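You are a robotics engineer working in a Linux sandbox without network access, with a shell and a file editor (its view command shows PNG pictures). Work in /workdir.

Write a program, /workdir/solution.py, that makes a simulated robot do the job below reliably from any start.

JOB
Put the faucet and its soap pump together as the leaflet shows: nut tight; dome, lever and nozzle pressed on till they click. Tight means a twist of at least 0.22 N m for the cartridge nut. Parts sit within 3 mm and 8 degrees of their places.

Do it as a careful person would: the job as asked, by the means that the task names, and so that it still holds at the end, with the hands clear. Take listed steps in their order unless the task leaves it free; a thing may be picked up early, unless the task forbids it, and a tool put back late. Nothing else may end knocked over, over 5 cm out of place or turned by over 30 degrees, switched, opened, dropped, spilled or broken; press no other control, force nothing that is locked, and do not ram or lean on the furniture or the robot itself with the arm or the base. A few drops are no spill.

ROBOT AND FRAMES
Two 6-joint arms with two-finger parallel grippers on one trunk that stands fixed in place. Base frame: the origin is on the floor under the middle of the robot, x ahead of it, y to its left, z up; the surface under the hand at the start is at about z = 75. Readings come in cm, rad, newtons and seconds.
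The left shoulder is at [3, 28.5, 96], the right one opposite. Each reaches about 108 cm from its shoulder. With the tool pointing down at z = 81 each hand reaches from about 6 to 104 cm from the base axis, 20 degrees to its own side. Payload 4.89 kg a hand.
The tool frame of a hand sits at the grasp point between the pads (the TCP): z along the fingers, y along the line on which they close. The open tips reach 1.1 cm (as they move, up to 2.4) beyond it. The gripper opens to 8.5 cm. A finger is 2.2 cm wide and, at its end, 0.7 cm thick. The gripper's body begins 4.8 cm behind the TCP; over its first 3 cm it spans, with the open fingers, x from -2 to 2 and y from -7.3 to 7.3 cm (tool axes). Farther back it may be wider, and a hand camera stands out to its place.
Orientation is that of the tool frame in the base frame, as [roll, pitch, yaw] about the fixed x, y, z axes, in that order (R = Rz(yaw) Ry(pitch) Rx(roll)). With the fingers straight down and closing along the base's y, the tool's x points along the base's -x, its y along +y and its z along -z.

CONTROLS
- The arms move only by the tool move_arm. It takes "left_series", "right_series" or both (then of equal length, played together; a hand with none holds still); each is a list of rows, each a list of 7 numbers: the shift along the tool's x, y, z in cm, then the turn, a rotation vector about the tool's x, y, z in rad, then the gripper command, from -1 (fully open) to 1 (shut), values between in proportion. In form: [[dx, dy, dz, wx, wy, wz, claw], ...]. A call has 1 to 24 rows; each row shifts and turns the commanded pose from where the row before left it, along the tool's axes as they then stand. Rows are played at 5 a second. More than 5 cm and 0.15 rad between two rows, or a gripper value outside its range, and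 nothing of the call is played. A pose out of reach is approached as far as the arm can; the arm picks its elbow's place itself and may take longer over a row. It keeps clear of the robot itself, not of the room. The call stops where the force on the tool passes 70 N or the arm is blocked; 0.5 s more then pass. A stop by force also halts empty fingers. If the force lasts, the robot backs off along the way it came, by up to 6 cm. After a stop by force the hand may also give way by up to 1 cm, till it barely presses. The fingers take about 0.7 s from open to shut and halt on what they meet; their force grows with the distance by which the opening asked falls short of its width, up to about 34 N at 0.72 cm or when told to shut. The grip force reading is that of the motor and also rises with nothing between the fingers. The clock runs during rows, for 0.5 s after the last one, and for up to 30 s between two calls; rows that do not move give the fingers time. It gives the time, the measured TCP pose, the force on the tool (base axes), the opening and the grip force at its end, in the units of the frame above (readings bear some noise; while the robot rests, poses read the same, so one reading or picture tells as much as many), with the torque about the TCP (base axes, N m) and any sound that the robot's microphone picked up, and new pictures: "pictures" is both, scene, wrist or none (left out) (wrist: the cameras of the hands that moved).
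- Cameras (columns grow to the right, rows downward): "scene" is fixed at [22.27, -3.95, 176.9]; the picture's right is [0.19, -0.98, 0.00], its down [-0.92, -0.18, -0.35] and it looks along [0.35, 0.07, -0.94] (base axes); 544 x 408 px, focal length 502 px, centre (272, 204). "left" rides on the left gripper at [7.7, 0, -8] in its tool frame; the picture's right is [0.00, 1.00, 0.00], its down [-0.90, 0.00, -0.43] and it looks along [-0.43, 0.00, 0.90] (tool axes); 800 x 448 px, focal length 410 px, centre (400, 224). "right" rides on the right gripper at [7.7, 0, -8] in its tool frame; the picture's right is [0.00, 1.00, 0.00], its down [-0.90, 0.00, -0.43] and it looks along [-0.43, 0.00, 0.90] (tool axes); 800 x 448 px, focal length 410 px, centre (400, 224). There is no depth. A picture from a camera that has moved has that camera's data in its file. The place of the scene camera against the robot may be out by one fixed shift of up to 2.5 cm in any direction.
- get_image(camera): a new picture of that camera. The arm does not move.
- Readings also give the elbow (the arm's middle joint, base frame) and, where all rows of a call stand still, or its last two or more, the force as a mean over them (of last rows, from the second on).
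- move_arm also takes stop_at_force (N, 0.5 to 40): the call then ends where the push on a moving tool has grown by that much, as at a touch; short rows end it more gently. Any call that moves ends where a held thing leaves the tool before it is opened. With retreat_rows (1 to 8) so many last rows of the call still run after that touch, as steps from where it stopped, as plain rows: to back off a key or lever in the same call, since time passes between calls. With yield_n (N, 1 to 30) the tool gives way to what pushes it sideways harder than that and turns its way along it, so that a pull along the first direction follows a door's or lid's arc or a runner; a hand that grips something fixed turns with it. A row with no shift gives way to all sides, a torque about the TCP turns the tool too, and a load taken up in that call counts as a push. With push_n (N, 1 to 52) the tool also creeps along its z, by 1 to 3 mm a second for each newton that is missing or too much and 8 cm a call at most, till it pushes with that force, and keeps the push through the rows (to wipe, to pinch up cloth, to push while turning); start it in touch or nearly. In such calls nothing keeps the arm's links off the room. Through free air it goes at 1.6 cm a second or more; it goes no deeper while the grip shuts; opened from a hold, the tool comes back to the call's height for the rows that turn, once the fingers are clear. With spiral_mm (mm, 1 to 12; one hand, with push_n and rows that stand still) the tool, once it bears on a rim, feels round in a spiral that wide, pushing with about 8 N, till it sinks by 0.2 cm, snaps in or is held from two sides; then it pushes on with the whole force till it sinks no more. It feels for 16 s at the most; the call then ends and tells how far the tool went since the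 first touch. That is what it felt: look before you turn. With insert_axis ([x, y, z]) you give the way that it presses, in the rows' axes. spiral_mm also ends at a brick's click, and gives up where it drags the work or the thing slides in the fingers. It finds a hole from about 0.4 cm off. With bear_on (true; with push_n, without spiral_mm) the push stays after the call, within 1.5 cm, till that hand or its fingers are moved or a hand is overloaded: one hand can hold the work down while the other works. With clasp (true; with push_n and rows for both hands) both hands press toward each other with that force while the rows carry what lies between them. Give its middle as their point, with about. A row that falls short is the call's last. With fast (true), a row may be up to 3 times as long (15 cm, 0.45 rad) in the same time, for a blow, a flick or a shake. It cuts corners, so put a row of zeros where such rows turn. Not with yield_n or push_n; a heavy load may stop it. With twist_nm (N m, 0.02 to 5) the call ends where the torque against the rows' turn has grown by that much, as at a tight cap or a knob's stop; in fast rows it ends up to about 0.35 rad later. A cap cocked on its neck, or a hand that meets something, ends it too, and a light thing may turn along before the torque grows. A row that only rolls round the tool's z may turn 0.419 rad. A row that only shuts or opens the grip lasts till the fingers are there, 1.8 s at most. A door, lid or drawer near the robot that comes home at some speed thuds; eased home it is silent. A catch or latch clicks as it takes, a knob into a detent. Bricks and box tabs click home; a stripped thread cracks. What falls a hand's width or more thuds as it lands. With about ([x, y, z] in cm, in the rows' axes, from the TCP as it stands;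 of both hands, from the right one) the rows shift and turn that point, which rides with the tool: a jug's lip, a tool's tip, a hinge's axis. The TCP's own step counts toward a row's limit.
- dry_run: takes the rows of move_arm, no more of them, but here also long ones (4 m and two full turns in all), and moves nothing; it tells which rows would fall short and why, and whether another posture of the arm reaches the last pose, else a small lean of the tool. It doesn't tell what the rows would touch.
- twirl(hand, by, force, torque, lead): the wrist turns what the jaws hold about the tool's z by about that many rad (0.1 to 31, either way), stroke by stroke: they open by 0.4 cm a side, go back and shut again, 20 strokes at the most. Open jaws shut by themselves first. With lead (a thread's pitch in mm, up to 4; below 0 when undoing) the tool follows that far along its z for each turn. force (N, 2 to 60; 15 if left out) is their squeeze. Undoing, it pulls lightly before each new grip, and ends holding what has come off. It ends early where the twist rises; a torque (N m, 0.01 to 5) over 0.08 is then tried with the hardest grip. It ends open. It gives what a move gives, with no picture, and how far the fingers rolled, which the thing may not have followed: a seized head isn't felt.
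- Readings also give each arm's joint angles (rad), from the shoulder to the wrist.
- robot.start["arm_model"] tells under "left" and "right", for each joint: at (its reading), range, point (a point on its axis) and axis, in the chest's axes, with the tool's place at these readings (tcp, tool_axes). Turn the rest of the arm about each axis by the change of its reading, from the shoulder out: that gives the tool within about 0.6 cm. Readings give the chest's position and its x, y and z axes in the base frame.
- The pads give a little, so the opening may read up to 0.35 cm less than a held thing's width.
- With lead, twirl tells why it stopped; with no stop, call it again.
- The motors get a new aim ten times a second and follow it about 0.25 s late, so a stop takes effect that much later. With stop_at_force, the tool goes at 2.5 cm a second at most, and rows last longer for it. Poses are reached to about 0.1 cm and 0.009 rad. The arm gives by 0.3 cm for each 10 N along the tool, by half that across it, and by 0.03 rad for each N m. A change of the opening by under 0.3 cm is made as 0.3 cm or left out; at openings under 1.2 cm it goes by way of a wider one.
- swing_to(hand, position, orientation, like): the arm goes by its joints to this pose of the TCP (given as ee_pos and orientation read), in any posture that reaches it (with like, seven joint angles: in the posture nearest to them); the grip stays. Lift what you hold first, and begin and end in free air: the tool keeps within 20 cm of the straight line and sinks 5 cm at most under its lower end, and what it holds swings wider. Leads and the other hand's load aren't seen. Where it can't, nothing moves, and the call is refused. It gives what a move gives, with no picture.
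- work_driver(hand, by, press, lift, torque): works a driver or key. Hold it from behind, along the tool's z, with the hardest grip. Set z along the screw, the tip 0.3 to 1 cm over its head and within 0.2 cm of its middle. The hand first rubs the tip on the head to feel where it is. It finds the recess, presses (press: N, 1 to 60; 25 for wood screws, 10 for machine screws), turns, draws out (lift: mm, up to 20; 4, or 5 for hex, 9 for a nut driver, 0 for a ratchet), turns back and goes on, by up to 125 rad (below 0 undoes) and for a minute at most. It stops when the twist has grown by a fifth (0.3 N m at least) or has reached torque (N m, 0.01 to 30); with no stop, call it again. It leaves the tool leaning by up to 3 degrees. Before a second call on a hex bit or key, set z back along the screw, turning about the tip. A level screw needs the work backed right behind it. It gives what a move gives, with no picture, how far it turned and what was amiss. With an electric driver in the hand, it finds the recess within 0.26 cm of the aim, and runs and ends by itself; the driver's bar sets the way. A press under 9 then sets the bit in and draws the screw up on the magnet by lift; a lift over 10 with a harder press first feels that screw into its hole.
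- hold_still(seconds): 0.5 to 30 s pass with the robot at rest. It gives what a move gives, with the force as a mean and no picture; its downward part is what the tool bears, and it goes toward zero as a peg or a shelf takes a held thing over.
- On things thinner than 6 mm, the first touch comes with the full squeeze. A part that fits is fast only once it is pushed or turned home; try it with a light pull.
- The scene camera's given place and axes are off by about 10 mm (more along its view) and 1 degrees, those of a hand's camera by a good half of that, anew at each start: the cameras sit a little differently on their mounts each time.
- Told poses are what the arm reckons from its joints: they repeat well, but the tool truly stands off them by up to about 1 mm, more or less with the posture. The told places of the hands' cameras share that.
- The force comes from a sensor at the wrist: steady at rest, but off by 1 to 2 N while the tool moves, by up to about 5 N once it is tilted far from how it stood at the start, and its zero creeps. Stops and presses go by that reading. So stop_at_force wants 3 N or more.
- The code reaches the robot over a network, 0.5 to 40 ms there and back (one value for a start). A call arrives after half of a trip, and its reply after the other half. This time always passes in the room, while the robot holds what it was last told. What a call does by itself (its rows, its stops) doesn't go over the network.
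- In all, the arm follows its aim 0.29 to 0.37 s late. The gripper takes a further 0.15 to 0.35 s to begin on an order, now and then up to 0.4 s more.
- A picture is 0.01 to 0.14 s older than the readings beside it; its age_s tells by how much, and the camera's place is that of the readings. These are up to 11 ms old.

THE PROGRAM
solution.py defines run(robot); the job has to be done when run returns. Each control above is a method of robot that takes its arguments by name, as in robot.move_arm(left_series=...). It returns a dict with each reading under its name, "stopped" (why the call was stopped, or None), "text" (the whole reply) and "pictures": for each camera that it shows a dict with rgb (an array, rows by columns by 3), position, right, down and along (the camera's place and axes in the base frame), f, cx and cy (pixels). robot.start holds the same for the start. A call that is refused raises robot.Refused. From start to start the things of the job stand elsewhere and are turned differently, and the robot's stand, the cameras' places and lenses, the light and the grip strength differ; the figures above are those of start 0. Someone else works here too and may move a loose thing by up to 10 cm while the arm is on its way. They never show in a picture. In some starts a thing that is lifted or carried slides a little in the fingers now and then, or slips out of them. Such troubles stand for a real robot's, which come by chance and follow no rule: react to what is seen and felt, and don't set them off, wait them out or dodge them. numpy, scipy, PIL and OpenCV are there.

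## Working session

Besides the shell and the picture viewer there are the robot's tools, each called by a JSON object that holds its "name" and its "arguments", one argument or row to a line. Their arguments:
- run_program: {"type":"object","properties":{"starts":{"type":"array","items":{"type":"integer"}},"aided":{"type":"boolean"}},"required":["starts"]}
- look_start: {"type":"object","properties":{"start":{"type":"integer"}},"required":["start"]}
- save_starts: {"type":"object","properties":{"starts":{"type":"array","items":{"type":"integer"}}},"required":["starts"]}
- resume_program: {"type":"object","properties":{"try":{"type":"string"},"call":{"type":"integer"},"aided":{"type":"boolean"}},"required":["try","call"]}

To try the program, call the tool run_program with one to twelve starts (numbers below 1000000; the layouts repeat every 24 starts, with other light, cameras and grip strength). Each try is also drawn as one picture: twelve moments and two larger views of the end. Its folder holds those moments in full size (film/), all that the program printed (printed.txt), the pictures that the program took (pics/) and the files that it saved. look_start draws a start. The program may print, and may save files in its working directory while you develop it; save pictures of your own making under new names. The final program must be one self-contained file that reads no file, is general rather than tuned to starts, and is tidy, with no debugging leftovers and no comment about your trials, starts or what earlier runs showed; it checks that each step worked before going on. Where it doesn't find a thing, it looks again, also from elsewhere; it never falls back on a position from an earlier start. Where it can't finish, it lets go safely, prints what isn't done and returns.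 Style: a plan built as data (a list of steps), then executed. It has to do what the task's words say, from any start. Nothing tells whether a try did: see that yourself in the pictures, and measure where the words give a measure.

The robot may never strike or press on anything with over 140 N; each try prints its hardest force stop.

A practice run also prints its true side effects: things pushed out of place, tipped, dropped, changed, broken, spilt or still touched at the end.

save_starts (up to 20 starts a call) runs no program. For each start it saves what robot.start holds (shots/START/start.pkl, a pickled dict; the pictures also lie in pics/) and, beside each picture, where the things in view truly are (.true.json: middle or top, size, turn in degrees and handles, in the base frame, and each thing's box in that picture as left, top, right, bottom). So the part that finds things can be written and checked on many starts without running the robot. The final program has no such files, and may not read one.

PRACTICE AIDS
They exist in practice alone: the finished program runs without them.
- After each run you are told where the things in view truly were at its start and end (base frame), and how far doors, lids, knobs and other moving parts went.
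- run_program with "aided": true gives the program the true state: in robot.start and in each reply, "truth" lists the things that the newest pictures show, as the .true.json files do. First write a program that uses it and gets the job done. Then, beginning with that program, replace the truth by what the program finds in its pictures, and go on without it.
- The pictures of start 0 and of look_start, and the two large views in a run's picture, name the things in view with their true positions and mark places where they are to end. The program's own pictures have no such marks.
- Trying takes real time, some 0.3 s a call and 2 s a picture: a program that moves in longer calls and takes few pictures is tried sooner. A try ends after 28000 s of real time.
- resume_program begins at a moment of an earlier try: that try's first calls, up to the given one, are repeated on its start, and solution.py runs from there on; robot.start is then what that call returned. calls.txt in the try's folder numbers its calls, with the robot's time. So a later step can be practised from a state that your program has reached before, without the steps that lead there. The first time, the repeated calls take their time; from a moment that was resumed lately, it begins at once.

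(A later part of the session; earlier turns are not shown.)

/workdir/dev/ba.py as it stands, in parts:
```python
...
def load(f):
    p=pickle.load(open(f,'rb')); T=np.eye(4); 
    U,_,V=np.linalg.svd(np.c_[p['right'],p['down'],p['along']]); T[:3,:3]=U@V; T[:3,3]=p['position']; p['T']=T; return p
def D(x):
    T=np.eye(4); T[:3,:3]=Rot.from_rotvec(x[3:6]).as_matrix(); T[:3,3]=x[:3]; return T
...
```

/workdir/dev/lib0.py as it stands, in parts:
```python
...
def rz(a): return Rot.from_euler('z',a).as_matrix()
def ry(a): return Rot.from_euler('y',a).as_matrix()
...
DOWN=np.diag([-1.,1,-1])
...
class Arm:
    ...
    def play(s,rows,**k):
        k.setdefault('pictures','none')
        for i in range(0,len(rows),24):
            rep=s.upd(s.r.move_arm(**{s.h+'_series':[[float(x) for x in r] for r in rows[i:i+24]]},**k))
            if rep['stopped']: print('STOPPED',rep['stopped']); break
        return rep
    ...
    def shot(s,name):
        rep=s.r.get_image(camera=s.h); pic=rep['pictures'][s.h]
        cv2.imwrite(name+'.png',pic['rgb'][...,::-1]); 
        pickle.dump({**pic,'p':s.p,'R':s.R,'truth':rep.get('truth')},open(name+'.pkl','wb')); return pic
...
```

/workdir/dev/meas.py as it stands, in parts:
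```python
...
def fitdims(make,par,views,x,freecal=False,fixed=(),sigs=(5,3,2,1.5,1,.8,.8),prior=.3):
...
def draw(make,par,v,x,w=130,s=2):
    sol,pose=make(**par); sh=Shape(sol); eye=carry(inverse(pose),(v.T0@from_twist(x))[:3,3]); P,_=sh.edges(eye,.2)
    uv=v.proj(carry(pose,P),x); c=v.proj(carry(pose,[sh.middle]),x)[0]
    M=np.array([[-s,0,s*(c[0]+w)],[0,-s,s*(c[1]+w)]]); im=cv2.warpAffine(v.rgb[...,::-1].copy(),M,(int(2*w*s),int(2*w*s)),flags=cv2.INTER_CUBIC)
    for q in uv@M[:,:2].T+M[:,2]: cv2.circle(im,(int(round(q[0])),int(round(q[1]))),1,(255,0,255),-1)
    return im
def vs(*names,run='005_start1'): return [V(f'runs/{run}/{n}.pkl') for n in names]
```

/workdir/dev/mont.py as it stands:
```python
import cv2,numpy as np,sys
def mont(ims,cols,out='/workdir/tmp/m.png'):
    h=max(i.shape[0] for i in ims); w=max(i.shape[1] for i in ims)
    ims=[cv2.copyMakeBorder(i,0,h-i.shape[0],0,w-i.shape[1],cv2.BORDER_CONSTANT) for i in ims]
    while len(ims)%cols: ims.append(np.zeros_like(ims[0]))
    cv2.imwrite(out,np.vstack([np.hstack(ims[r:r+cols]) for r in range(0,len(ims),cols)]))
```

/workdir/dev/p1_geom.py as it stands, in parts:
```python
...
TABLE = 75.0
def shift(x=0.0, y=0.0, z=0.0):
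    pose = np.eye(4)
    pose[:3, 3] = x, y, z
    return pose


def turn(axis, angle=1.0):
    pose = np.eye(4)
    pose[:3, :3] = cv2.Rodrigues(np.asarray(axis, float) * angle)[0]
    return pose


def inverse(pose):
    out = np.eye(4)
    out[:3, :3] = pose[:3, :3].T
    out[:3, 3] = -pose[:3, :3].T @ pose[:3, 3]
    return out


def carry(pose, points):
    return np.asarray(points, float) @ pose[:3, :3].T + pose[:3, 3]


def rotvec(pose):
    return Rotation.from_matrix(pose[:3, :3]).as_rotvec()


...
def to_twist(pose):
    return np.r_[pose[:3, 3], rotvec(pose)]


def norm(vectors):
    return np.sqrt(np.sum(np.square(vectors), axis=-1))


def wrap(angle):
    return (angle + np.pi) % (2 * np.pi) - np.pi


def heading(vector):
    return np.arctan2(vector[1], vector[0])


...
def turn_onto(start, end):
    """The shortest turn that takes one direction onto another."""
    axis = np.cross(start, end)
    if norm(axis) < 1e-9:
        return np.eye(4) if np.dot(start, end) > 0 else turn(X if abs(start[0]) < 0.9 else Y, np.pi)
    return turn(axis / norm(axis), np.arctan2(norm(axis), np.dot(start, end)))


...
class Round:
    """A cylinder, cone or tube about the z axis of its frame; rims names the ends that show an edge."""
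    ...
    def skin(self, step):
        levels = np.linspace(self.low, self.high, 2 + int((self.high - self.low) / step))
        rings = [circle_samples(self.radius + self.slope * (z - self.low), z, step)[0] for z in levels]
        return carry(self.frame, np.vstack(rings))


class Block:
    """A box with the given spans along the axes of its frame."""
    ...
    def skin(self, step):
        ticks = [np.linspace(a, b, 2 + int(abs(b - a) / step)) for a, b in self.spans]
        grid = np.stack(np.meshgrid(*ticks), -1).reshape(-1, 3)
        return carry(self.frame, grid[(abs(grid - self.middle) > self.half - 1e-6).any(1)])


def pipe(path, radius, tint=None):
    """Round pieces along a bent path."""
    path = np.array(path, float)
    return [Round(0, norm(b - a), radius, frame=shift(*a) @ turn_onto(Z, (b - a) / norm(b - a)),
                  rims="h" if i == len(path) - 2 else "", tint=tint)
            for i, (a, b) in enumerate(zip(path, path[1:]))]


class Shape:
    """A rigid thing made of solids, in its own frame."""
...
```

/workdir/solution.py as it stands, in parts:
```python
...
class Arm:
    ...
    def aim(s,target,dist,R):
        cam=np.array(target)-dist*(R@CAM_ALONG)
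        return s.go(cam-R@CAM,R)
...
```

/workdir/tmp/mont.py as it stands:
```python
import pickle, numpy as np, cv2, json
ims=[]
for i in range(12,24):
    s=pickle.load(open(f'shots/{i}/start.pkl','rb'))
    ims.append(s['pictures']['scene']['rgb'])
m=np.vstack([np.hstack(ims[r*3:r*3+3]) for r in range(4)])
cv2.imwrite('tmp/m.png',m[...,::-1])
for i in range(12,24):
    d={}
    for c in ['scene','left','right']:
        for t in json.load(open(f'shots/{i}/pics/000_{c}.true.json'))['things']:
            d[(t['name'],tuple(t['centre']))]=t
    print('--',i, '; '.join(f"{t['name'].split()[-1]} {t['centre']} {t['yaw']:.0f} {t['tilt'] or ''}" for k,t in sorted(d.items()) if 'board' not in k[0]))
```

View /workdir/tmp/m.png

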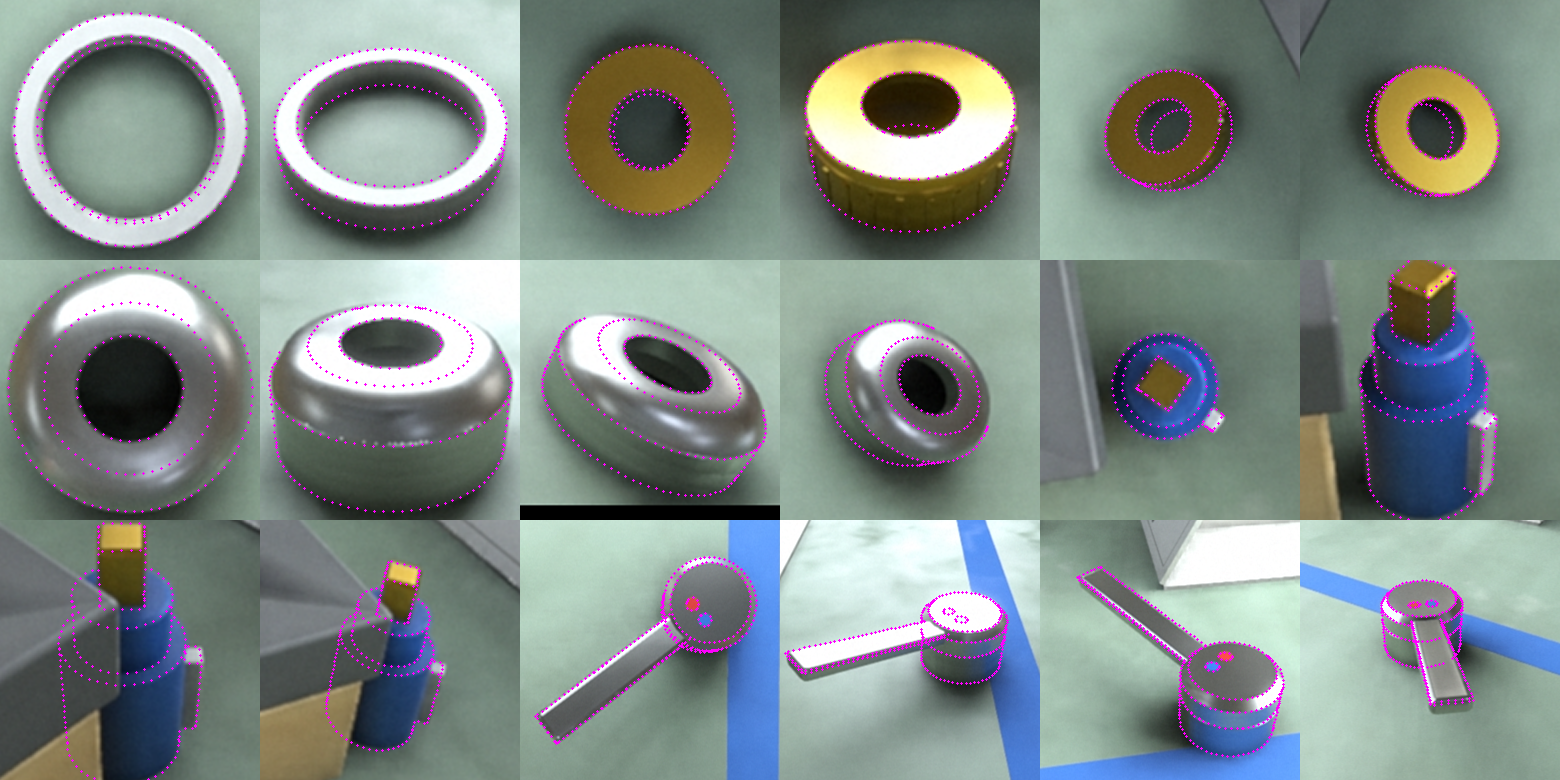

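```bash
cd /workdir; cat > dev/m3.py <<'E'
from meas import *
XR=np.array([-0.17,-0.51,0.835,0.0015,0.002,-0.0068])
XL=np.array([-.63,-.545,.93,.0008,.0004,.0152])
def deck(x,y,z,yaw): return [Block((-5.42,5.42),(-6.45,14.87),(-2.55,0)),Round(0,.58,2.89),Round(.58,8.2,1.95,bore=1.6,rims='h'),Round(0,1.18,1.98,bore=1,frame=shift(0,11,0))], shift(x,y,z)@turn(Z,yaw)
def multi(x,y,z,yaw):
    s,p=deck(x,y,z,yaw); q=inverse(p)
    return s+[Round(0,1.75,2.42,bore=1.15,frame=q@shift(45.044,1.418,75)),Block((45,67),(16.5,24.5),(75,76.15),frame=q),Block((59.5,64.5),(28,33),(75,76.95),frame=q)],p
W=vs('spout0','spout1','spout2','spout3','nozzle1','nozzle2')
_,XL=fitdims(multi,dict(x=56.538,y=3.506,z=81.96,yaw=3.141),W,XL,True,fixed=('x','y','z','yaw'),sigs=(6,5,4,3,2,1.5,1,1,.8,.8))
def ray(n,u,v):
    p=load(f'runs/005_start1/{n}.pkl'); T=p['T']@D(XL); d=T[:3,:3]@[(799-u-399.5)/409.9,(447-v-223.5)/409.9,1]; return T[:3,3],d/np.linalg.norm(d)
def tri(*obs):
    A=np.zeros((3,3));b=np.zeros(3)
    for o in obs:
        c,d=ray(*o); M=np.eye(3)-np.outer(d,d); A+=M; b+=M@c
    return np.linalg.solve(A,b).round(2)
top=tri(('spout0',389,86),('spout1',392,120),('spout2',270,177),('spout3',507,147)); print(top)
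yaw=np.radians(-176); P=shift(*top)@turn(Z,yaw)@turn(Y,np.radians(19))
def onplane(o):
    c,d=ray(*o); n=P[:3,1]; return carry(inverse(P),c+d*((top-c)@n)/(d@n)).round(2)
for q in [(310,225),(400,222),(500,217),(530,217),(541,228),(535,245),(520,262),(262,262)]: print(onplane(('spout2',*q)))
E
python3 dev/m3.py
```

```text
{'x': 56.538, 'y': 3.506, 'z': 81.96, 'yaw': 3.141} [-0.04   -0.3182 -0.0445 -0.      0.0018  0.0078] rms 0.46
[50.5  24.2  81.48]
[ 2.69  0.   -2.75]
[ 7.68  0.   -0.75]
[13.05  0.    1.54]
[14.69  0.    2.12]
[15.74 -0.    1.6 ]
[16.12 -0.    0.27]
[16.   -0.   -1.35]
[ 0.35  0.   -6.9 ]
```

```bash
cd /workdir; cat > dev/m4.py <<'E'
from meas import *
XR=np.array([-0.17,-0.51,0.835,0.0015,0.002,-0.0068])
XL=np.array([-0.04,-0.3182,-0.0445,-0.,0.0018,0.0078])
ims=[]
def go(make,par,names,x=XR,w=75,S=130,**k):
    W=vs(*names); par,x=fitdims(make,par,W,x,**k); ims.extend(draw(make,par,v,x,w,S/w) for v in W); return x
def spout(x,y,z,yaw,pitch,roll,r,b,h,t,z0,x1,z1,x2,z2,x3,z3,x4,z4):
    return [Round(0,h,r,bore=b)]+pipe([(2.1,0,z0),(x1,0,z1),(x2,0,z2),(x3,0,z3),(x4,0,z4)],t), shift(x,y,z)@turn(Z,yaw)@turn(Y,pitch)@turn(X,roll)@shift(0,0,-h)
go(spout,dict(x=50.5,y=24.2,z=81.48,yaw=np.radians(-176),pitch=np.radians(19),roll=0,r=2.58,b=2.07,h=4.8,t=.95,z0=1.85,x1=14.3,z1=6.9,x2=15.5,z2=6.7,x3=16.1,z3=5.5,x4=16.1,z4=3.7),[f'spout{k}' for k in range(4)],XL,w=200,S=195,sigs=(6,5,4,3,2,1.5,1,.8,.8))
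def noz(x,y,yaw,r0,h0,r,h1,r2,h,t,z0,x1,z1,x2,z2):
    return [Round(0,h0,r0),Round(h0,h1,r),Round(h1,h,r,r2,rims='h')]+pipe([(1.1,0,z0),(x1,0,z1),(x2,0,z2)],t), shift(x,y,75)@turn(Z,yaw)
yaw=np.radians(12-90); c=np.array([47.8,33.2])-2.25*np.array([np.cos(yaw),np.sin(yaw)])
go(noz,dict(x=c[0],y=c[1],yaw=yaw,r0=1.2,h0=1.3,r=1.27,h1=2.2,r2=1.1,h=2.4,t=.26,z0=1.8,x1=5,z1=1.9,x2=5.6,z2=1.3),['nozzle0','nozzle1','nozzle2','spout1'],XL,w=100,S=195,sigs=(5,4,3,2,1.5,1,.8,.8))
def pump(x,y,r0,h0,r1,h1,r2,h): return [Round(0,h0,r0),Round(h0,h1,r1),Round(h1,h,r2)],shift(x,y,75)
go(pump,dict(x=70.1,y=8.2,r0=.8,h0=3.2,r1=1.27,h1=4.4,r2=.45,h=5.8),['deck3','deck4','deck5','body1'],w=60,S=195)
mont(ims,4)
E
python3 dev/m4.py
```

```text
{'x': 50.501, 'y': 24.205, 'z': 81.272, 'yaw': -3.07, 'pitch': 0.324, 'roll': -0.019, 'r': 2.552, 'b': 2.197, 'h': 4.519, 't': 0.949, 'z0': 1.633, 'x1': 14.558, 'z1': 6.802, 'x2': 15.317, 'z2': 7.018, 'x3': 15.8, 'z3': 5.247, 'x4': 16.008, 'z4': 3.598}  rms 0.62
{'x': 47.215, 'y': 35.441, 'yaw': -1.372, 'r0': 1.232, 'h0': 1.406, 'r': 1.178, 'h1': 2.395, 'r2': 1.107, 'h': 2.407, 't': 0.08, 'z0': 1.931, 'x1': 5.232, 'z1': 1.954, 'x2': 5.8, 'z2': 1.285}  rms 0.54
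{'x': 70.144, 'y': 8.197, 'r0': 0.656, 'h0': 3.012, 'r1': 1.301, 'h1': 4.362, 'r2': 0.457, 'h': 5.863}  rms 0.45
```

View /workdir/tmp/m.png

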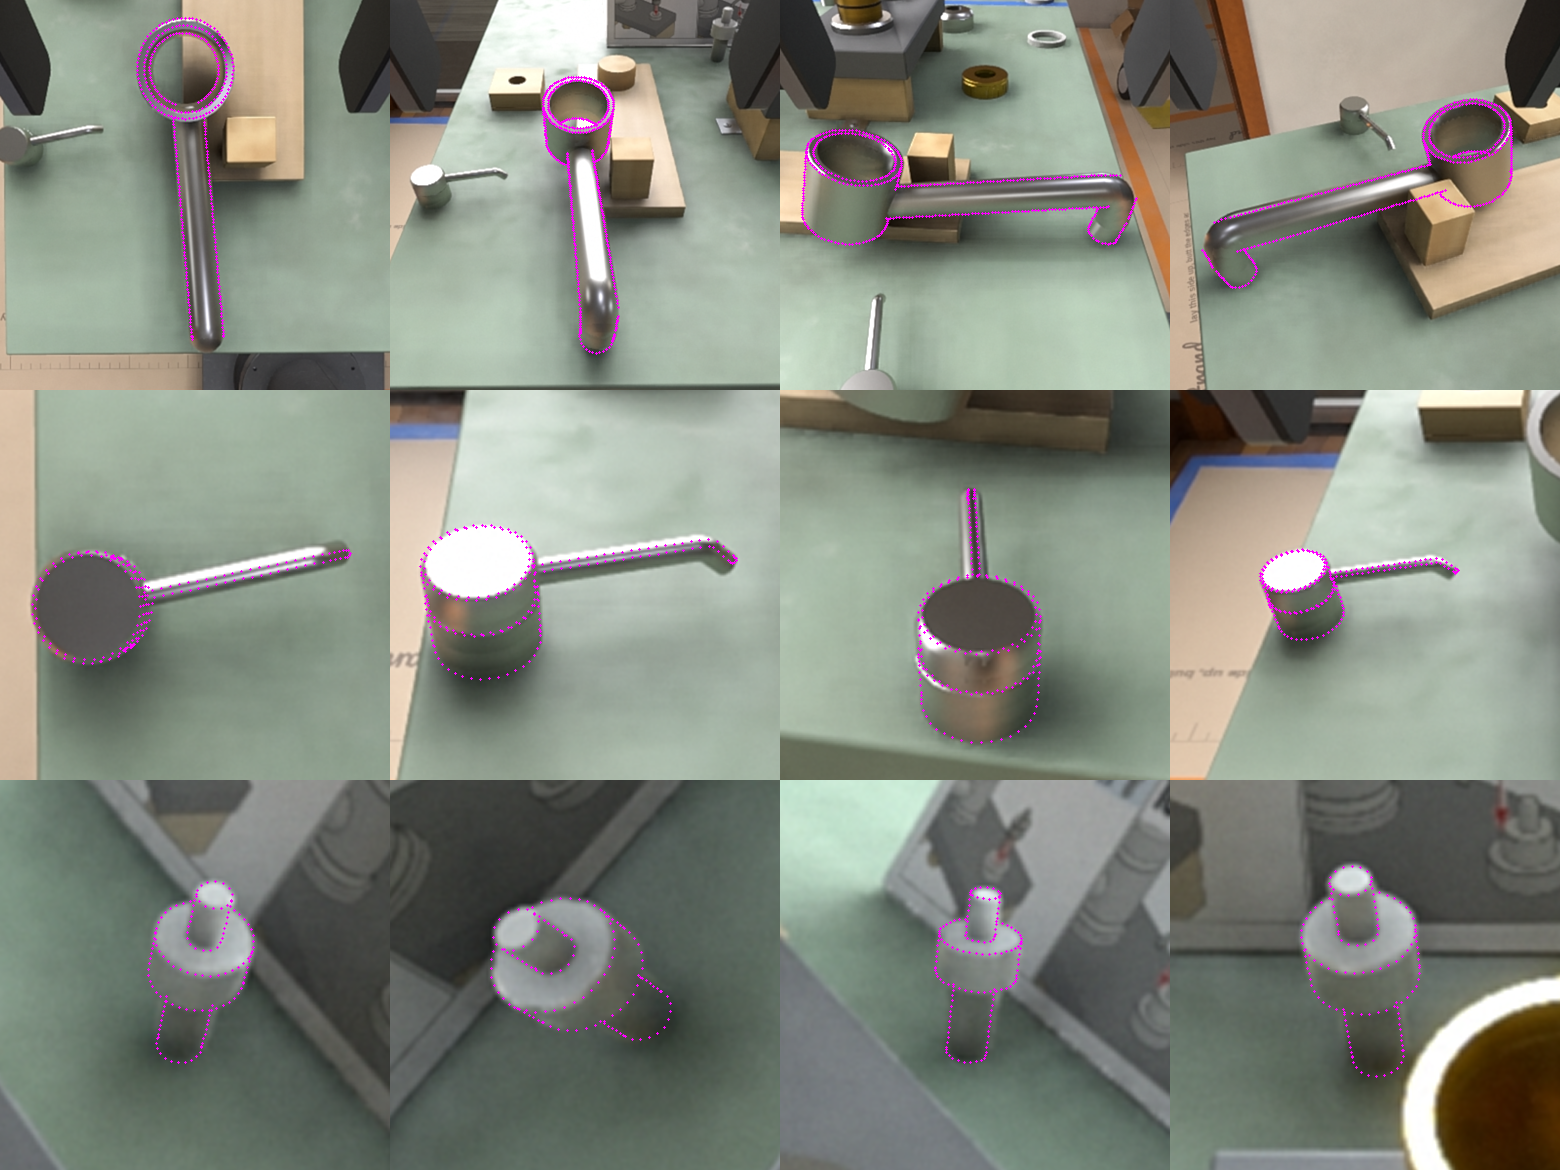

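```bash
cd /workdir
cat dev/lib0.py > solution.py; cat >> solution.py <<'E'
def run(robot):
    L=Arm(robot,'left'); A=Arm(robot,'right')
    L.go([40,50,115],DOWN)
    def show(t): print(t,A.p,np.round(A.rep['right_orientation'],4),A.rep['right_grip_width'],A.rep['right_finger_force'],A.rep['right_force'],A.rep['time_s'],A.rep['stopped'])
    A.go([42,-26,90],DOWN); show('go')
    for k in range(3): A.play([[0,0,0,0,0,0,-1]]); show('still')
    for k in range(3): A.play([[0.03,0,0,0,0,0.002,-1]]); show('+.03')
    A.play([[-3,2,0,0,0,0.1,-1]]*3); show('away')
    A.play([[0,0,0,0,0,0,-1]]); show('still')
    A.go([42,-26,90],DOWN); show('go')
    A.go([42,-26,90],DOWN); show('go')
    A.go([42,-26,90],DOWN); show('go')
    for c in (-1,-.6,-.2,.2,.6,1):
        A.claw=c; A.play([[0,0,0,0,0,0,c]]); show(f'claw {c}')
        A.go([42,-26,78.2],DOWN); A.shot(f'f{c}')
        A.play([[0,0,.1,0,0,0,c]]*24,stop_at_force=4); show('touch')
        if c in(-1,1): print(A.rep['text'])
        A.play([[0,0,0,0,0,0,c]]); show('still')
        A.go([42,-26,80],DOWN); show('up')
    # view of the hand from the other camera
    A.go([55,-12,108],DOWN,claw=-1)
    R=rz(-np.pi/2)@ry(-np.radians(55))@DOWN
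    L.go([55,25,118],R); L.shot('h0')
    A.go([55,-12,108],rz(np.pi/2)@DOWN); L.shot('h1')
    A.play([[0,0,0,0,0,0,.4]]);A.play([[0,0,0,0,0,0,.4]]); L.shot('h2')
    print(A.rep['text'])
E
```

```text
(no output)
```

{"name": "run_program", "arguments": {
  "starts": [1]
}}

```text
start 1: the program ran to its end; ended at 70 s after 57 calls; force stops 0; side effects: none; picture: runs/006_start1/film.png
truly, at the start (base frame, cm): bearing ring middle [37.7, -14.4, 75.4], turned 147.0 degrees; bearing ring middle [38.0, -36.0, 75.4], turned -5.0 degrees; swivel spout middle [43.7, 23.7, 78.6], turned -86.0 degrees; faucet cartridge middle [63.9, -9.7, 78.2], turned 45.0 degrees; soap pump middle [70.1, 8.2, 77.9], turned -24.0 degrees; cartridge nut middle [45.0, 1.4, 75.9], turned 40.0 degrees; dome cover middle [51.1, -19.8, 76.3], turned -112.0 degrees; faucet lever middle [72.5, -29.1, 76.9], turned -142.0 degrees; pump nozzle middle [47.8, 33.2, 76.2], turned 12.0 degrees; spout rest middle [56.0, 20.5, 77.5], turned -90.0 degrees; pump block middle [62.0, 30.5, 76.0], turned -90.0 degrees; faucet leaflet middle [82.9, 0.0, 88.3], turned -90.0 degrees; kick board clip middle [58.8, -40.5, 75.7], turned -90.0 degrees; oak kick board middle [53.0, -49.9, 80.4], turned -180.0 degrees; kick board clip middle [45.8, -40.5, 75.7], turned -90.0 degrees
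truly, at the end (base frame, cm): bearing ring middle [37.7, -14.4, 75.4], turned 147.0 degrees; bearing ring middle [38.0, -36.0, 75.4], turned -5.0 degrees; swivel spout middle [43.7, 23.7, 78.6], turned -86.0 degrees; faucet cartridge middle [63.9, -9.7, 78.2], turned 45.0 degrees; soap pump middle [70.1, 8.2, 77.9], turned -24.0 degrees; cartridge nut middle [45.0, 1.4, 75.9], turned 40.0 degrees; dome cover middle [51.1, -19.8, 76.3], turned -112.0 degrees; faucet lever middle [72.5, -29.1, 76.9], turned -142.0 degrees; pump nozzle middle [47.8, 33.2, 76.2], turned 12.0 degrees; faucet leaflet middle [82.9, 0.0, 88.3], turned -90.0 degrees; spout rest middle [56.0, 20.5, 77.5], turned -90.0 degrees; pump block middle [62.0, 30.5, 76.0], turned -90.0 degrees; kick board clip middle [58.8, -40.5, 75.7], turned -90.0 degrees; kick board clip middle [45.8, -40.5, 75.7], turned -90.0 degrees
 0.0 [0.3, 0.3, -0.3] 52.0 None
claw 1 [ 42.01 -25.95  80.01] [ 3.138 -0.007 -3.137] 0.0 29.4 [0.2, 0.6, -0.3] 53.2 None
STOPPED stopped in row 10 (right hand): the force on the tool changed by as much as was asked; the commanded pose now lies on the row's line, as far along as the tool got
touch [ 42.   -26.    77.42] [-3.140e+00  3.000e-03  3.138e+00] 0.0 29.3 [-0.3, 0.3, 0.3] 56.7 stopped in row 10 (right hand): the force on the tool changed by as much as was asked; the commanded pose now lies on the row's line, as far along as the tool got
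time_s: 56.7
left_ee_pos: [39.99, 50.01, 114.98]
left_orientation: [-3.142, 0.0, 3.141]
left_force: [-0.2, 0.2, 0.3]
left_torque: [-0.03, -0.03, 0.0]
left_grip_width: 8.53
left_finger_force: 0.0
left_joint angles: [-0.625, -0.405, 0.0, 1.871, 1.466, 1.571, -0.625]
left_elbow: [-7.18, 31.61, 135.11]
right_ee_pos: [42.0, -26.0, 77.42]
right_orientation: [-3.14, 0.003, 3.138]
right_force: [-0.3, 0.3, 0.3]
right_torque: [-0.01, -0.05, 0.01]
right_grip_width: 0.0
right_finger_force: 29.3
right_joint angles: [0.072, 0.251, 0.0, 2.457, 2.712, 1.573, 0.075]
right_elbow: [16.51, -40.51, 137.19]
right joints allow a turn about the tool's z of: [2.967, -3.142]
chest position: [0.0, 0.01, 96.0]
chest axes: [[1.0, 0.0, 0.0], [0.0, 1.0, 0.0], [0.0, 0.0, 1.0]]
stopped in row 10 (right hand): the force on the tool changed by as much as was asked; the commanded pose now lies on the row's line, as far along as the tool got
still [ 41.99 -26.    77.42] [-3.140e+00  3.000e-03  3.138e+00] 0.0 29.0 [-0.2, 0.2, 0.1] 57.6 None
up [ 41.97 -26.01  79.95] [-3.140e+00  3.000e-03 -3.136e+00] 0.0 30.0 [0.0, 0.1, 0.2] 58.4 None
time_s: 69.6
left_ee_pos: [54.98, 25.01, 117.83]
left_orientation: [-3.137, 0.954, 1.576]
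left_force: [-1.1, 0.3, -2.5]
left_mean force: [-1.26, 0.14, -2.29]
left_torque: [-0.27, -0.19, 0.04]
left_grip_width: 8.53
left_finger_force: 0.1
left_joint angles: [-0.333, -0.023, 0.0, 1.656, 1.201, 0.689, -2.108]
left_elbow: [5.28, 41.01, 138.5]
right_ee_pos: [55.05, -12.03, 107.98]
right_orientation: [3.138, 0.002, -1.567]
right_force: [0.2, 0.3, 0.0]
right_mean force: [0.12, 0.15, -0.08]
right_torque: [-0.03, 0.02, 0.01]
right_grip_width: 2.56
right_finger_force: 0.2
right_joint angles: [0.312, 0.169, 0.0, 1.546, 1.714, 1.569, -1.262]
right_elbow: [12.6, -39.1, 137.91]
right joints allow a turn about the tool's z of: [4.189, -1.745]
chest position: [0.0, 0.01, 96.0]
chest axes: [[1.0, 0.0, 0.0], [0.0, 1.0, 0.0], [0.0, 0.0, 1.0]]
```

```bash
cd /workdir; grep -E "^(go|still|\+|away|claw|touch|up)" runs/006_start1/printed.txt | cut -c1-110; python3 -c "
import sys; sys.path.insert(0,'dev')
from mont import *
d='runs/006_start1/'
mont([cv2.imread(d+n+'.png')[::-1,::-1] for n in 'h0 h1 h2 f0.2'.split()],2)"
```

```text
go [ 41.96 -25.96  90.03] [-3.141  0.004  3.14 ] 8.53 0.0 [-0.1, 0.2, 0.4] 4.0 None
still [ 41.94 -25.94  90.02] [-3.141e+00  2.000e-03  3.141e+00] 8.53 0.0 [0.2, 0.1, 0.5] 4.8 None
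still [ 41.94 -25.94  90.03] [-3.141e+00  2.000e-03  3.141e+00] 8.53 0.1 [0.2, 0.3, 0.2] 5.7 None
still [ 41.94 -25.94  90.03] [-3.141e+00  2.000e-03  3.141e+00] 8.53 0.0 [0.3, 0.2, 0.0] 6.5 None
+.03 [ 41.95 -25.94  90.03] [-3.141e+00  2.000e-03  3.141e+00] 8.53 0.0 [0.1, 0.1, 0.2] 7.4 None
+.03 [ 41.95 -25.94  90.03] [-3.141e+00  2.000e-03  3.141e+00] 8.53 0.0 [0.6, 0.1, 0.2] 8.2 None
+.03 [ 41.9  -26.02  90.05] [3.142e+00 2.000e-03 3.133e+00] 8.53 0.0 [-0.6, -0.2, 0.3] 9.1 None
away [ 51.44 -20.95  89.94] [-3.139e+00 -3.000e-03  2.838e+00] 8.53 0.0 [-0.6, 0.3, -0.8] 10.5 None
still [ 51.42 -20.97  89.95] [-3.141e+00 -2.000e-03  2.838e+00] 8.53 0.0 [-0.4, 0.4, -0.6] 11.4 None
go [ 42.01 -25.99  90.02] [3.14e+00 3.00e-03 3.14e+00] 8.53 0.1 [-0.1, -0.2, 0.3] 12.6 None
go [ 42.   -25.98  90.03] [-3.14e+00  2.00e-03  3.14e+00] 8.53 0.1 [0.1, -0.1, 0.3] 13.5 None
go [ 42.   -25.98  90.03] [-3.142e+00  2.000e-03  3.140e+00] 8.53 0.2 [0.2, -0.2, 0.2] 14.3 None
claw -1 [ 42.   -25.98  90.03] [-3.142e+00  2.000e-03  3.140e+00] 8.53 0.2 [0.3, 0.1, 0.4] 15.2 None
touch [ 41.95 -26.03  76.11] [ 3.14  -0.005  3.14 ] 8.53 0.3 [0.0, -0.2, 0.2] 21.8 stopped in row 24 (right ha
still [ 41.95 -26.04  76.11] [ 3.14  -0.005  3.14 ] 8.53 0.3 [-0.5, 0.0, 0.5] 22.7 None
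up [ 41.9  -26.05  79.95] [-3.140e+00  2.000e-03 -3.135e+00] 8.53 0.1 [-0.5, 0.2, -0.1] 23.5 None
claw -0.6 [ 41.9  -26.04  79.96] [-3.140e+00  2.000e-03 -3.135e+00] 6.85 0.0 [-0.2, 0.2, -0.1] 24.8 None
touch [ 42.08 -26.    76.69] [-3.141  0.     3.14 ] 6.85 0.1 [-0.5, 0.1, 0.7] 29.7 stopped in row 18 (right ha
still [ 42.08 -25.99  76.69] [-3.139e+00  1.000e-03  3.140e+00] 6.85 0.1 [-0.4, 0.3, 0.4] 30.6 None
up [ 41.91 -25.94  79.98] [ 3.14  -0.005  3.14 ] 6.85 0.1 [-0.5, 0.1, -0.2] 31.5 None
claw -0.2 [ 42.01 -25.98  79.99] [ 3.14  -0.005  3.14 ] 5.12 0.1 [-0.4, 0.5, -0.1] 32.9 None
touch [ 42.   -25.99  77.06] [3.141e+00 3.000e-03 3.140e+00] 5.12 0.0 [-0.7, -0.3, 0.3] 37.2 stopped in row 14
still [ 41.99 -25.99  77.06] [3.141e+00 3.000e-03 3.140e+00] 5.12 0.1 [-0.7, 0.4, 0.2] 38.1 None
up [ 41.94 -26.    80.01] [3.141e+00 3.000e-03 3.140e+00] 5.12 0.0 [-0.2, 0.2, -0.3] 38.9 None
claw 0.2 [ 41.96 -26.    80.02] [ 3.14  -0.005  3.14 ] 3.44 0.1 [-0.4, 0.2, 0.0] 40.2 None
touch [ 42.08 -26.02  77.32] [ 3.142e+00  3.000e-03 -3.135e+00] 3.44 0.0 [-0.3, -0.1, 0.6] 43.8 stopped in row
still [ 42.08 -26.02  77.32] [ 3.142e+00  3.000e-03 -3.135e+00] 3.44 0.1 [-0.5, -0.1, 0.4] 44.6 None
up [ 41.9  -25.95  79.99] [3.142e+00 2.000e-03 3.138e+00] 3.44 0.1 [-0.9, 0.2, -0.4] 45.5 None
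claw 0.6 [ 41.91 -25.94  80.  ] [3.142e+00 2.000e-03 3.138e+00] 1.72 0.1 [-0.4, 0.1, -0.2] 46.8 None
touch [ 42.05 -26.09  77.42] [3.142e+00 2.000e-03 3.138e+00] 1.72 0.0 [0.1, -0.3, 0.0] 50.3 stopped in row 10 
still [ 42.05 -26.09  77.42] [3.142e+00 2.000e-03 3.138e+00] 1.72 0.1 [0.0, -0.4, -0.1] 51.1 None
up [ 42.   -25.95  80.  ] [ 3.142e+00  2.000e-03 -3.136e+00] 1.72 0.0 [0.3, 0.3, -0.3] 52.0 None
claw 1 [ 42.01 -25.95  80.01] [ 3.138 -0.007 -3.137] 0.0 29.4 [0.2, 0.6, -0.3] 53.2 None
touch [ 42.   -26.    77.42] [-3.140e+00  3.000e-03  3.138e+00] 0.0 29.3 [-0.3, 0.3, 0.3] 56.7 stopped in row 
still [ 41.99 -26.    77.42] [-3.140e+00  3.000e-03  3.138e+00] 0.0 29.0 [-0.2, 0.2, 0.1] 57.6 None
up [ 41.97 -26.01  79.95] [-3.140e+00  3.000e-03 -3.136e+00] 0.0 30.0 [0.0, 0.1, 0.2] 58.4 None
```

View /workdir/tmp/m.png

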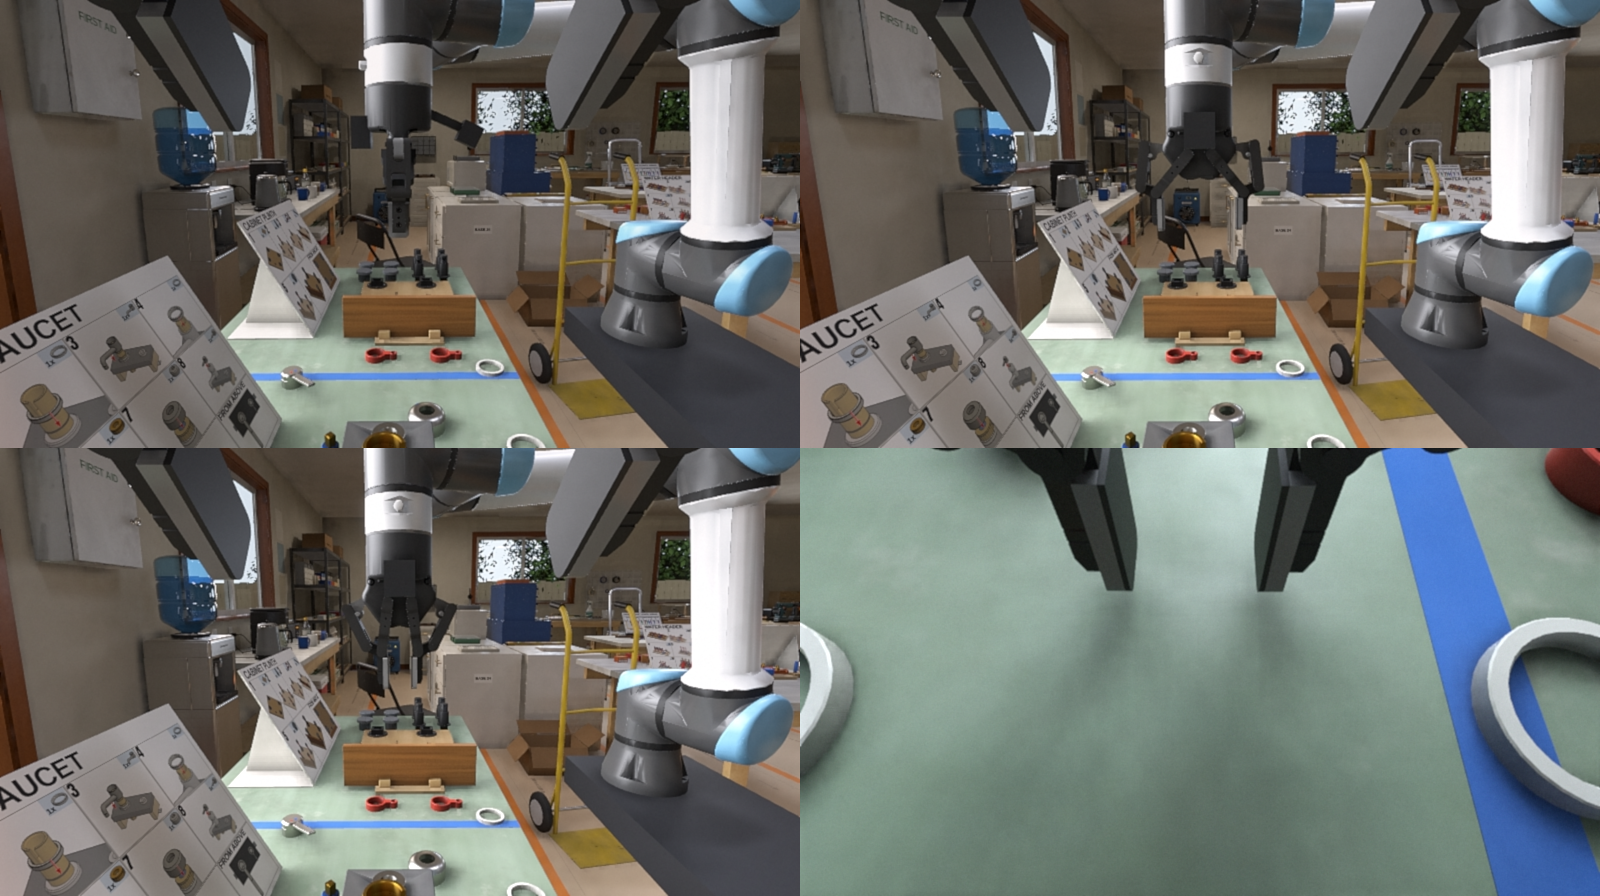

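```bash
cd /workdir; cat > dev/p2_models.py <<'E'


# -------------------------------------------------------------------------------------- models
# Each part has its origin under the middle of its round body, z up as assembled and x to the front.

BRASS, BLUE, PALE, STEEL, WOOD, DARK, BENCH = range(7)
DECK_TOP = TABLE + 7.0
PUMP_SEAT = 11.0
FULL_OPENING = 8.53


def disc(radius, z, x=0.0, y=0.0):
    return Round(z - 0.01, z, radius, frame=shift(x, y), rims="h")


DECK = Shape([Block((-5.42, 5.42), (-6.45, 14.87), (-2.55, 0), tint=STEEL),
              Round(0, 0.58, 2.89, tint=STEEL),
              Round(0.58, 4.6, 1.95, rims="", tint=BRASS),
              Round(4.6, 8.2, 1.95, bore=1.6, rims="h", tint=BRASS),
              Round(0, 1.18, 1.98, bore=1.0, frame=shift(y=PUMP_SEAT), tint=STEEL)], step=0.35)
DECK_FEET = Shape([Block((-5, 5), (-5.9, -3.4), (-7, -2.5)), Block((-5, 5), (12.7, 15.0), (-7, -2.5)),
                   Block((-1, 1), (-8.9, -5.9), (-7, -6.6)), Block((-1, 1), (15, 17.8), (-7, -6.6)),
                   Round(-7, -2.5, 2.0)], step=1.0)
RING = Shape([Round(0, 0.8, 2.57, bore=2.07, tint=PALE)])
SPOUT_PATH = [(2.2, 0, 1.72), (14.3, 0, 6.8), (15.2, 0, 6.85), (15.8, 0, 6.3), (16.0, 0, 5.3), (16.0, 0, 3.6)]
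SPOUT = Shape([Round(0, 4.5, 2.57, bore=2.1, tint=STEEL)] + pipe(SPOUT_PATH, 0.97, STEEL), step=0.3)
CARTRIDGE = Shape([Round(0, 3.6, 1.47, tint=BLUE), Round(3.6, 4.95, 1.1, tint=BLUE),
                   Block((-0.48, 0.48), (-0.48, 0.48), (4.95, 6.48), tint=BRASS),
                   Block((1.3, 1.83), (-0.27, 0.27), (0.8, 3.1), tint=PALE)], step=0.15)
NUT = Shape([Round(0, 1.45, 2.42, bore=2.05, rims="l", tint=BRASS),
             Round(1.45, 1.8, 2.42, bore=1.15, rims="h", tint=BRASS)])
DOME = Shape([Round(0, 1.83, 2.84, bore=2.5, tint=STEEL), Round(1.83, 2.35, 2.84, 2.6, bore=2.0, rims="", tint=STEEL),
              Round(2.35, 2.7, 2.6, 1.95, bore=1.17, rims="", tint=STEEL)], marks=[disc(1.17, 2.7)])
LEVER = Shape([Round(0, 1.55, 1.87, tint=STEEL), Round(1.55, 2.37, 1.9, rims="h", tint=STEEL),
               Round(2.37, 2.7, 1.9, 1.6, rims="h", tint=STEEL),
               Block((1.5, 8.15), (-0.65, 0.65), (-0.25, 0.15), frame=shift(z=2.05) @ turn(Y, -0.21), tint=STEEL)],
              marks=[disc(0.25, 2.7, 0.6, 0.4), disc(0.25, 2.7, 0.6, -0.4)], step=0.2)
PUMP = Shape([Round(0, 3.0, 0.7, tint=PALE), Round(3.0, 4.36, 1.3, tint=PALE), Round(4.36, 5.84, 0.45, tint=PALE)],
             step=0.15)
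NOZZLE = Shape([Round(0, 1.4, 1.23, tint=STEEL), Round(1.4, 2.25, 1.27, rims="", tint=STEEL),
                Round(2.25, 2.4, 1.27, 1.11, rims="h", tint=STEEL)]
               + pipe([(1.1, 0, 1.85), (5.05, 0, 1.85), (5.6, 0, 1.25)], 0.26, STEEL), step=0.15)
SPOUT_REST = Shape([Block((-11, 11), (-4, 4), (0, 1.2), tint=WOOD),
                    Round(1.2, 2.9, 1.95, frame=shift(-7.0), tint=WOOD),
                    Block((7.4, 9.8), (-1.2, 1.2), (1.2, 4.9), tint=WOOD)], step=0.5)
PUMP_BLOCK = Shape([Block((-2.5, 2.5), (-2.5, 2.5), (0, 2), tint=WOOD)], marks=[disc(0.8, 2)], step=0.35)
LEAFLET = Shape([Block((-0.3, 0), (-21, 21), (0, 30.4), frame=turn(Y, -0.52), tint=PALE)], step=1.0)


def tip_reach(opening):
    """How far the fingertips stand beyond the TCP."""
    return np.sqrt(5.75 ** 2 - (opening / 2 - 0.55) ** 2) - 3.3


def finger_solids(opening):
    inner, tip = opening / 2, tip_reach(opening)
    return [Block((-half, half), (side * inner, side * (inner + thick)), (tip - back, tip - front))
            for side in (-1, 1)
            for half, thick, back, front in ((1.1, 0.75, 3.8, 0), (0.8, 1.45, 4, 0.9), (1.5, 2.7, 6.2, 3.8))]


def hand_skin(opening):
    """Points on the outside of the gripper, its camera and its mount, in the tool frame."""
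    span = max(6.4, opening / 2 + 3)
    body = [Block((-2, 2), (-span, span), (-9.7, -4.8)), Round(-19, -9.5, 3.9),
            Block((-4.9, -2), (-1.7, 1.7), (-11.5, -7.6)), Block((4, 9.4), (-2.2, 2.2), (-12, -7.3))]
    return np.vstack([solid.skin(0.75) for solid in finger_solids(opening)] + [solid.skin(1.6) for solid in body])
E
cat > dev/p4_arm.py <<'E'


# ---------------------------------------------------------------------------------------- arms

DOWN = turn(Y, np.pi)
CAMERA_MOUNT = shift(7.7, 0, -8) @ turn(Y, -0.445)


class Trouble(Exception):
    """A step did not go as planned."""


def camera_above(target, distance, azimuth=0.0, slant=0.0):
    """The tool pose whose camera looks at the target, slanting toward the azimuth."""
    return (shift(*target) @ turn(Z, azimuth) @ turn(Y, -slant) @ shift(z=distance) @ DOWN @ inverse(CAMERA_MOUNT))


def swing_and_spin(pose):
    """A tool's attitude as a spin about the vertical followed by a swing away from it."""
    swing = turn_onto(-Z, pose[:3, 2])
    return rotvec(swing), heading(-(inverse(swing) @ pose)[:3, 0])


class Arm:
    def __init__(self, robot, name):
        self.robot, self.name = robot, name
        self.side = 1 if name == "left" else -1
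        self.camera = Camera()
        self.claw = -1.0
        self.note(robot.start)
        self.aim = self.pose
        model = robot.start["arm_model"][name]
        chest = np.array(robot.start["chest position"])
        base, shoulder, _, elbow, wrist1, wrist2, wrist3 = np.array(model["point"]) + chest
        across = np.array(model["axis"][1])
        self.base = base
        self.offsets = [(point - base) @ across for point in (shoulder, elbow, wrist2)]
        self.upper = norm(np.cross(elbow - shoulder, across))
        self.fore, self.wrist = norm(wrist1 - elbow), norm(wrist3 - wrist2)
        self.tool_length = norm(wrist3 - chest - model["tcp"])

    def note(self, reply):
        self.reply = reply
        self.pose = shift(*reply[f"{self.name}_ee_pos"])
        self.pose[:3, :3] = Rotation.from_euler("xyz", reply[f"{self.name}_orientation"]).as_matrix()
        self.opening = reply[f"{self.name}_grip_width"]
        self.force = np.array(reply[f"{self.name}_force"])
        return reply

    def posture(self, pose):
        """The arm's links as (from, to, radius) and its last joint's angle, or None out of easy reach."""
        tool_x, tool_z = pose[:3, 0], pose[:3, 2]
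        wrist3 = pose[:3, 3] - self.tool_length * tool_z
        span = norm((wrist3 - self.base)[:2])
        if span < 22:
            return None
        bearing = heading(wrist3 - self.base) - np.arcsin(self.offsets[2] / span)
        ahead, across = turn(Z, bearing)[:3, :2].T
        outward = np.cross(tool_z, across)
        if norm(outward) < 0.35:
            return None
        outward /= norm(outward)
        wrist2 = wrist3 - self.wrist * outward
        wrist1 = wrist2 + (self.offsets[1] - self.offsets[2]) * across
        x, z = (wrist1 - self.base) @ ahead, wrist1[2] - self.base[2]
        stretch = np.hypot(x, z)
        roll = np.arctan2(np.cross(-outward, tool_x) @ tool_z, -outward @ tool_x)
        if not 20 < stretch < self.upper + self.fore - 1.5 or x < 8 or abs(roll) > 2.95:
            return None
        rise = np.arctan2(z, x) + np.arccos((self.upper ** 2 + stretch ** 2 - self.fore ** 2) / (2 * self.upper * stretch))
        bend = self.base + self.upper * (np.cos(rise) * ahead + np.sin(rise) * Z)
        shoulder, elbow = self.offsets[0] * across, self.offsets[1] * across
        links = [(self.base + shoulder, bend + shoulder, 6.0), (bend + elbow, wrist1, 5.0),
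                 (wrist1 + self.side * 2 * across, wrist2, 4.6), (wrist2 - 2 * outward, wrist3 + 2 * outward, 4.6),
                 (wrist3, wrist3 + 6 * tool_z, 4.2)]
        return links, roll

    def between(self, start, end, step=4.0):
        """Poses on a straight way to the end, turning the way round that the wrist allows."""
        (swing0, spin0), (swing1, spin1) = swing_and_spin(start), swing_and_spin(end)
        spin = wrap(spin1 - spin0)
        postures = self.posture(start), self.posture(end)
        if all(postures):
            spin += 2 * np.pi * round((postures[0][1] - postures[1][1] - spin) / (2 * np.pi))
        count = int(max(norm(end[:3, 3] - start[:3, 3]) / step, np.hypot(spin, norm(swing1 - swing0)) / 0.13)) + 1
        return [shift(*(start[:3, 3] + t * (end[:3, 3] - start[:3, 3]))) @ turn(swing0 + t * (swing1 - swing0))
                @ turn(Z, spin0 + t * spin) @ DOWN for t in np.arange(1, count + 1) / count]

    def play(self, poses, **options):
        """Runs through the poses; returns why it stopped short, or None."""
        for first in range(0, len(poses), 24):
            rows = []
            for pose in poses[first:first + 24]:
                rows.append([*map(float, to_twist(inverse(self.aim) @ pose)), self.claw])
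                self.aim = pose
            self.note(self.robot.move_arm(**{f"{self.name}_series": rows}, pictures="none", **options))
            if self.reply["stopped"] or norm(self.pose[:3, 3] - self.aim[:3, 3]) > 0.3:
                self.aim = self.pose
            if self.reply["stopped"]:
                return self.reply["stopped"]
        return None

    def follow(self, *waypoints, step=4.0):
        poses, start = [], self.aim
        for end in waypoints:
            poses += self.between(start, end, step)
            start = end
        stopped = self.play(poses + [start])
        if stopped:
            raise Trouble(f"the {self.name} arm was stopped: {stopped}")

    def look(self):
        reply = self.note(self.robot.get_image(camera=self.name))
        return View(reply["pictures"][self.name], self.camera, self.pose, self.opening)
E
cat > dev/stub.py <<'E'
class Camera: pass
class View:
    def __init__(s,pic,cam,pose,opening): pass
E
cat > dev/rec.py <<'E'


# ---- development wrapper: records every call
import pickle as _pickle
class _Rec:
    def __init__(s,robot): s._r=robot; s.start=robot.start; s.Refused=robot.Refused; s.log=[('start',{},s._pack(robot.start))]
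    def _pack(s,rep):
        rep=dict(rep); rep['pictures']={k:{**p,'rgb':cv2.imencode('.png',p['rgb'])[1]} for k,p in (rep.get('pictures') or {}).items()}; return rep
    def __getattr__(s,name):
        def call(**k):
            rep=getattr(s._r,name)(**k); s.log.append((name,k,s._pack(rep))); return rep
        return call
_run=run
def run(robot):
    rec=_Rec(robot); globals()['REC']=rec
    try: _run(rec)
    finally: _pickle.dump(rec.log,open('log.pkl','wb'))
E
cat dev/p1_geom.py dev/p2_models.py dev/stub.py dev/p4_arm.py > solution.py; cat >> solution.py <<'E'
def run(robot):
    arms=[Arm(robot,'left'),Arm(robot,'right')]
    for a in arms:
        links,roll=a.posture(a.pose); print(roll,robot.start[a.name+'_joint angles'],links[1][0],robot.start[a.name+'_elbow'])
        a.follow(shift(z=max(0,108-a.pose[2,3]))@a.pose, camera_above((50,a.side*36,TABLE),43,a.side*np.pi/2))
    for a in arms:
        for x,y in ((50,12),(76,12),(76,36),(50,36)):
            P=camera_above((x,a.side*y,TABLE),43,a.side*np.pi/2)
            a.follow(P); a.look()
            links,roll=a.posture(a.pose); print((a.pose-P)[:3,3].round(2),roll,a.reply[a.name+'_joint angles'],links[1][0].round(1),a.reply[a.name+'_elbow'])
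E
cat dev/rec.py >> solution.py
```

```text
(no output)
```

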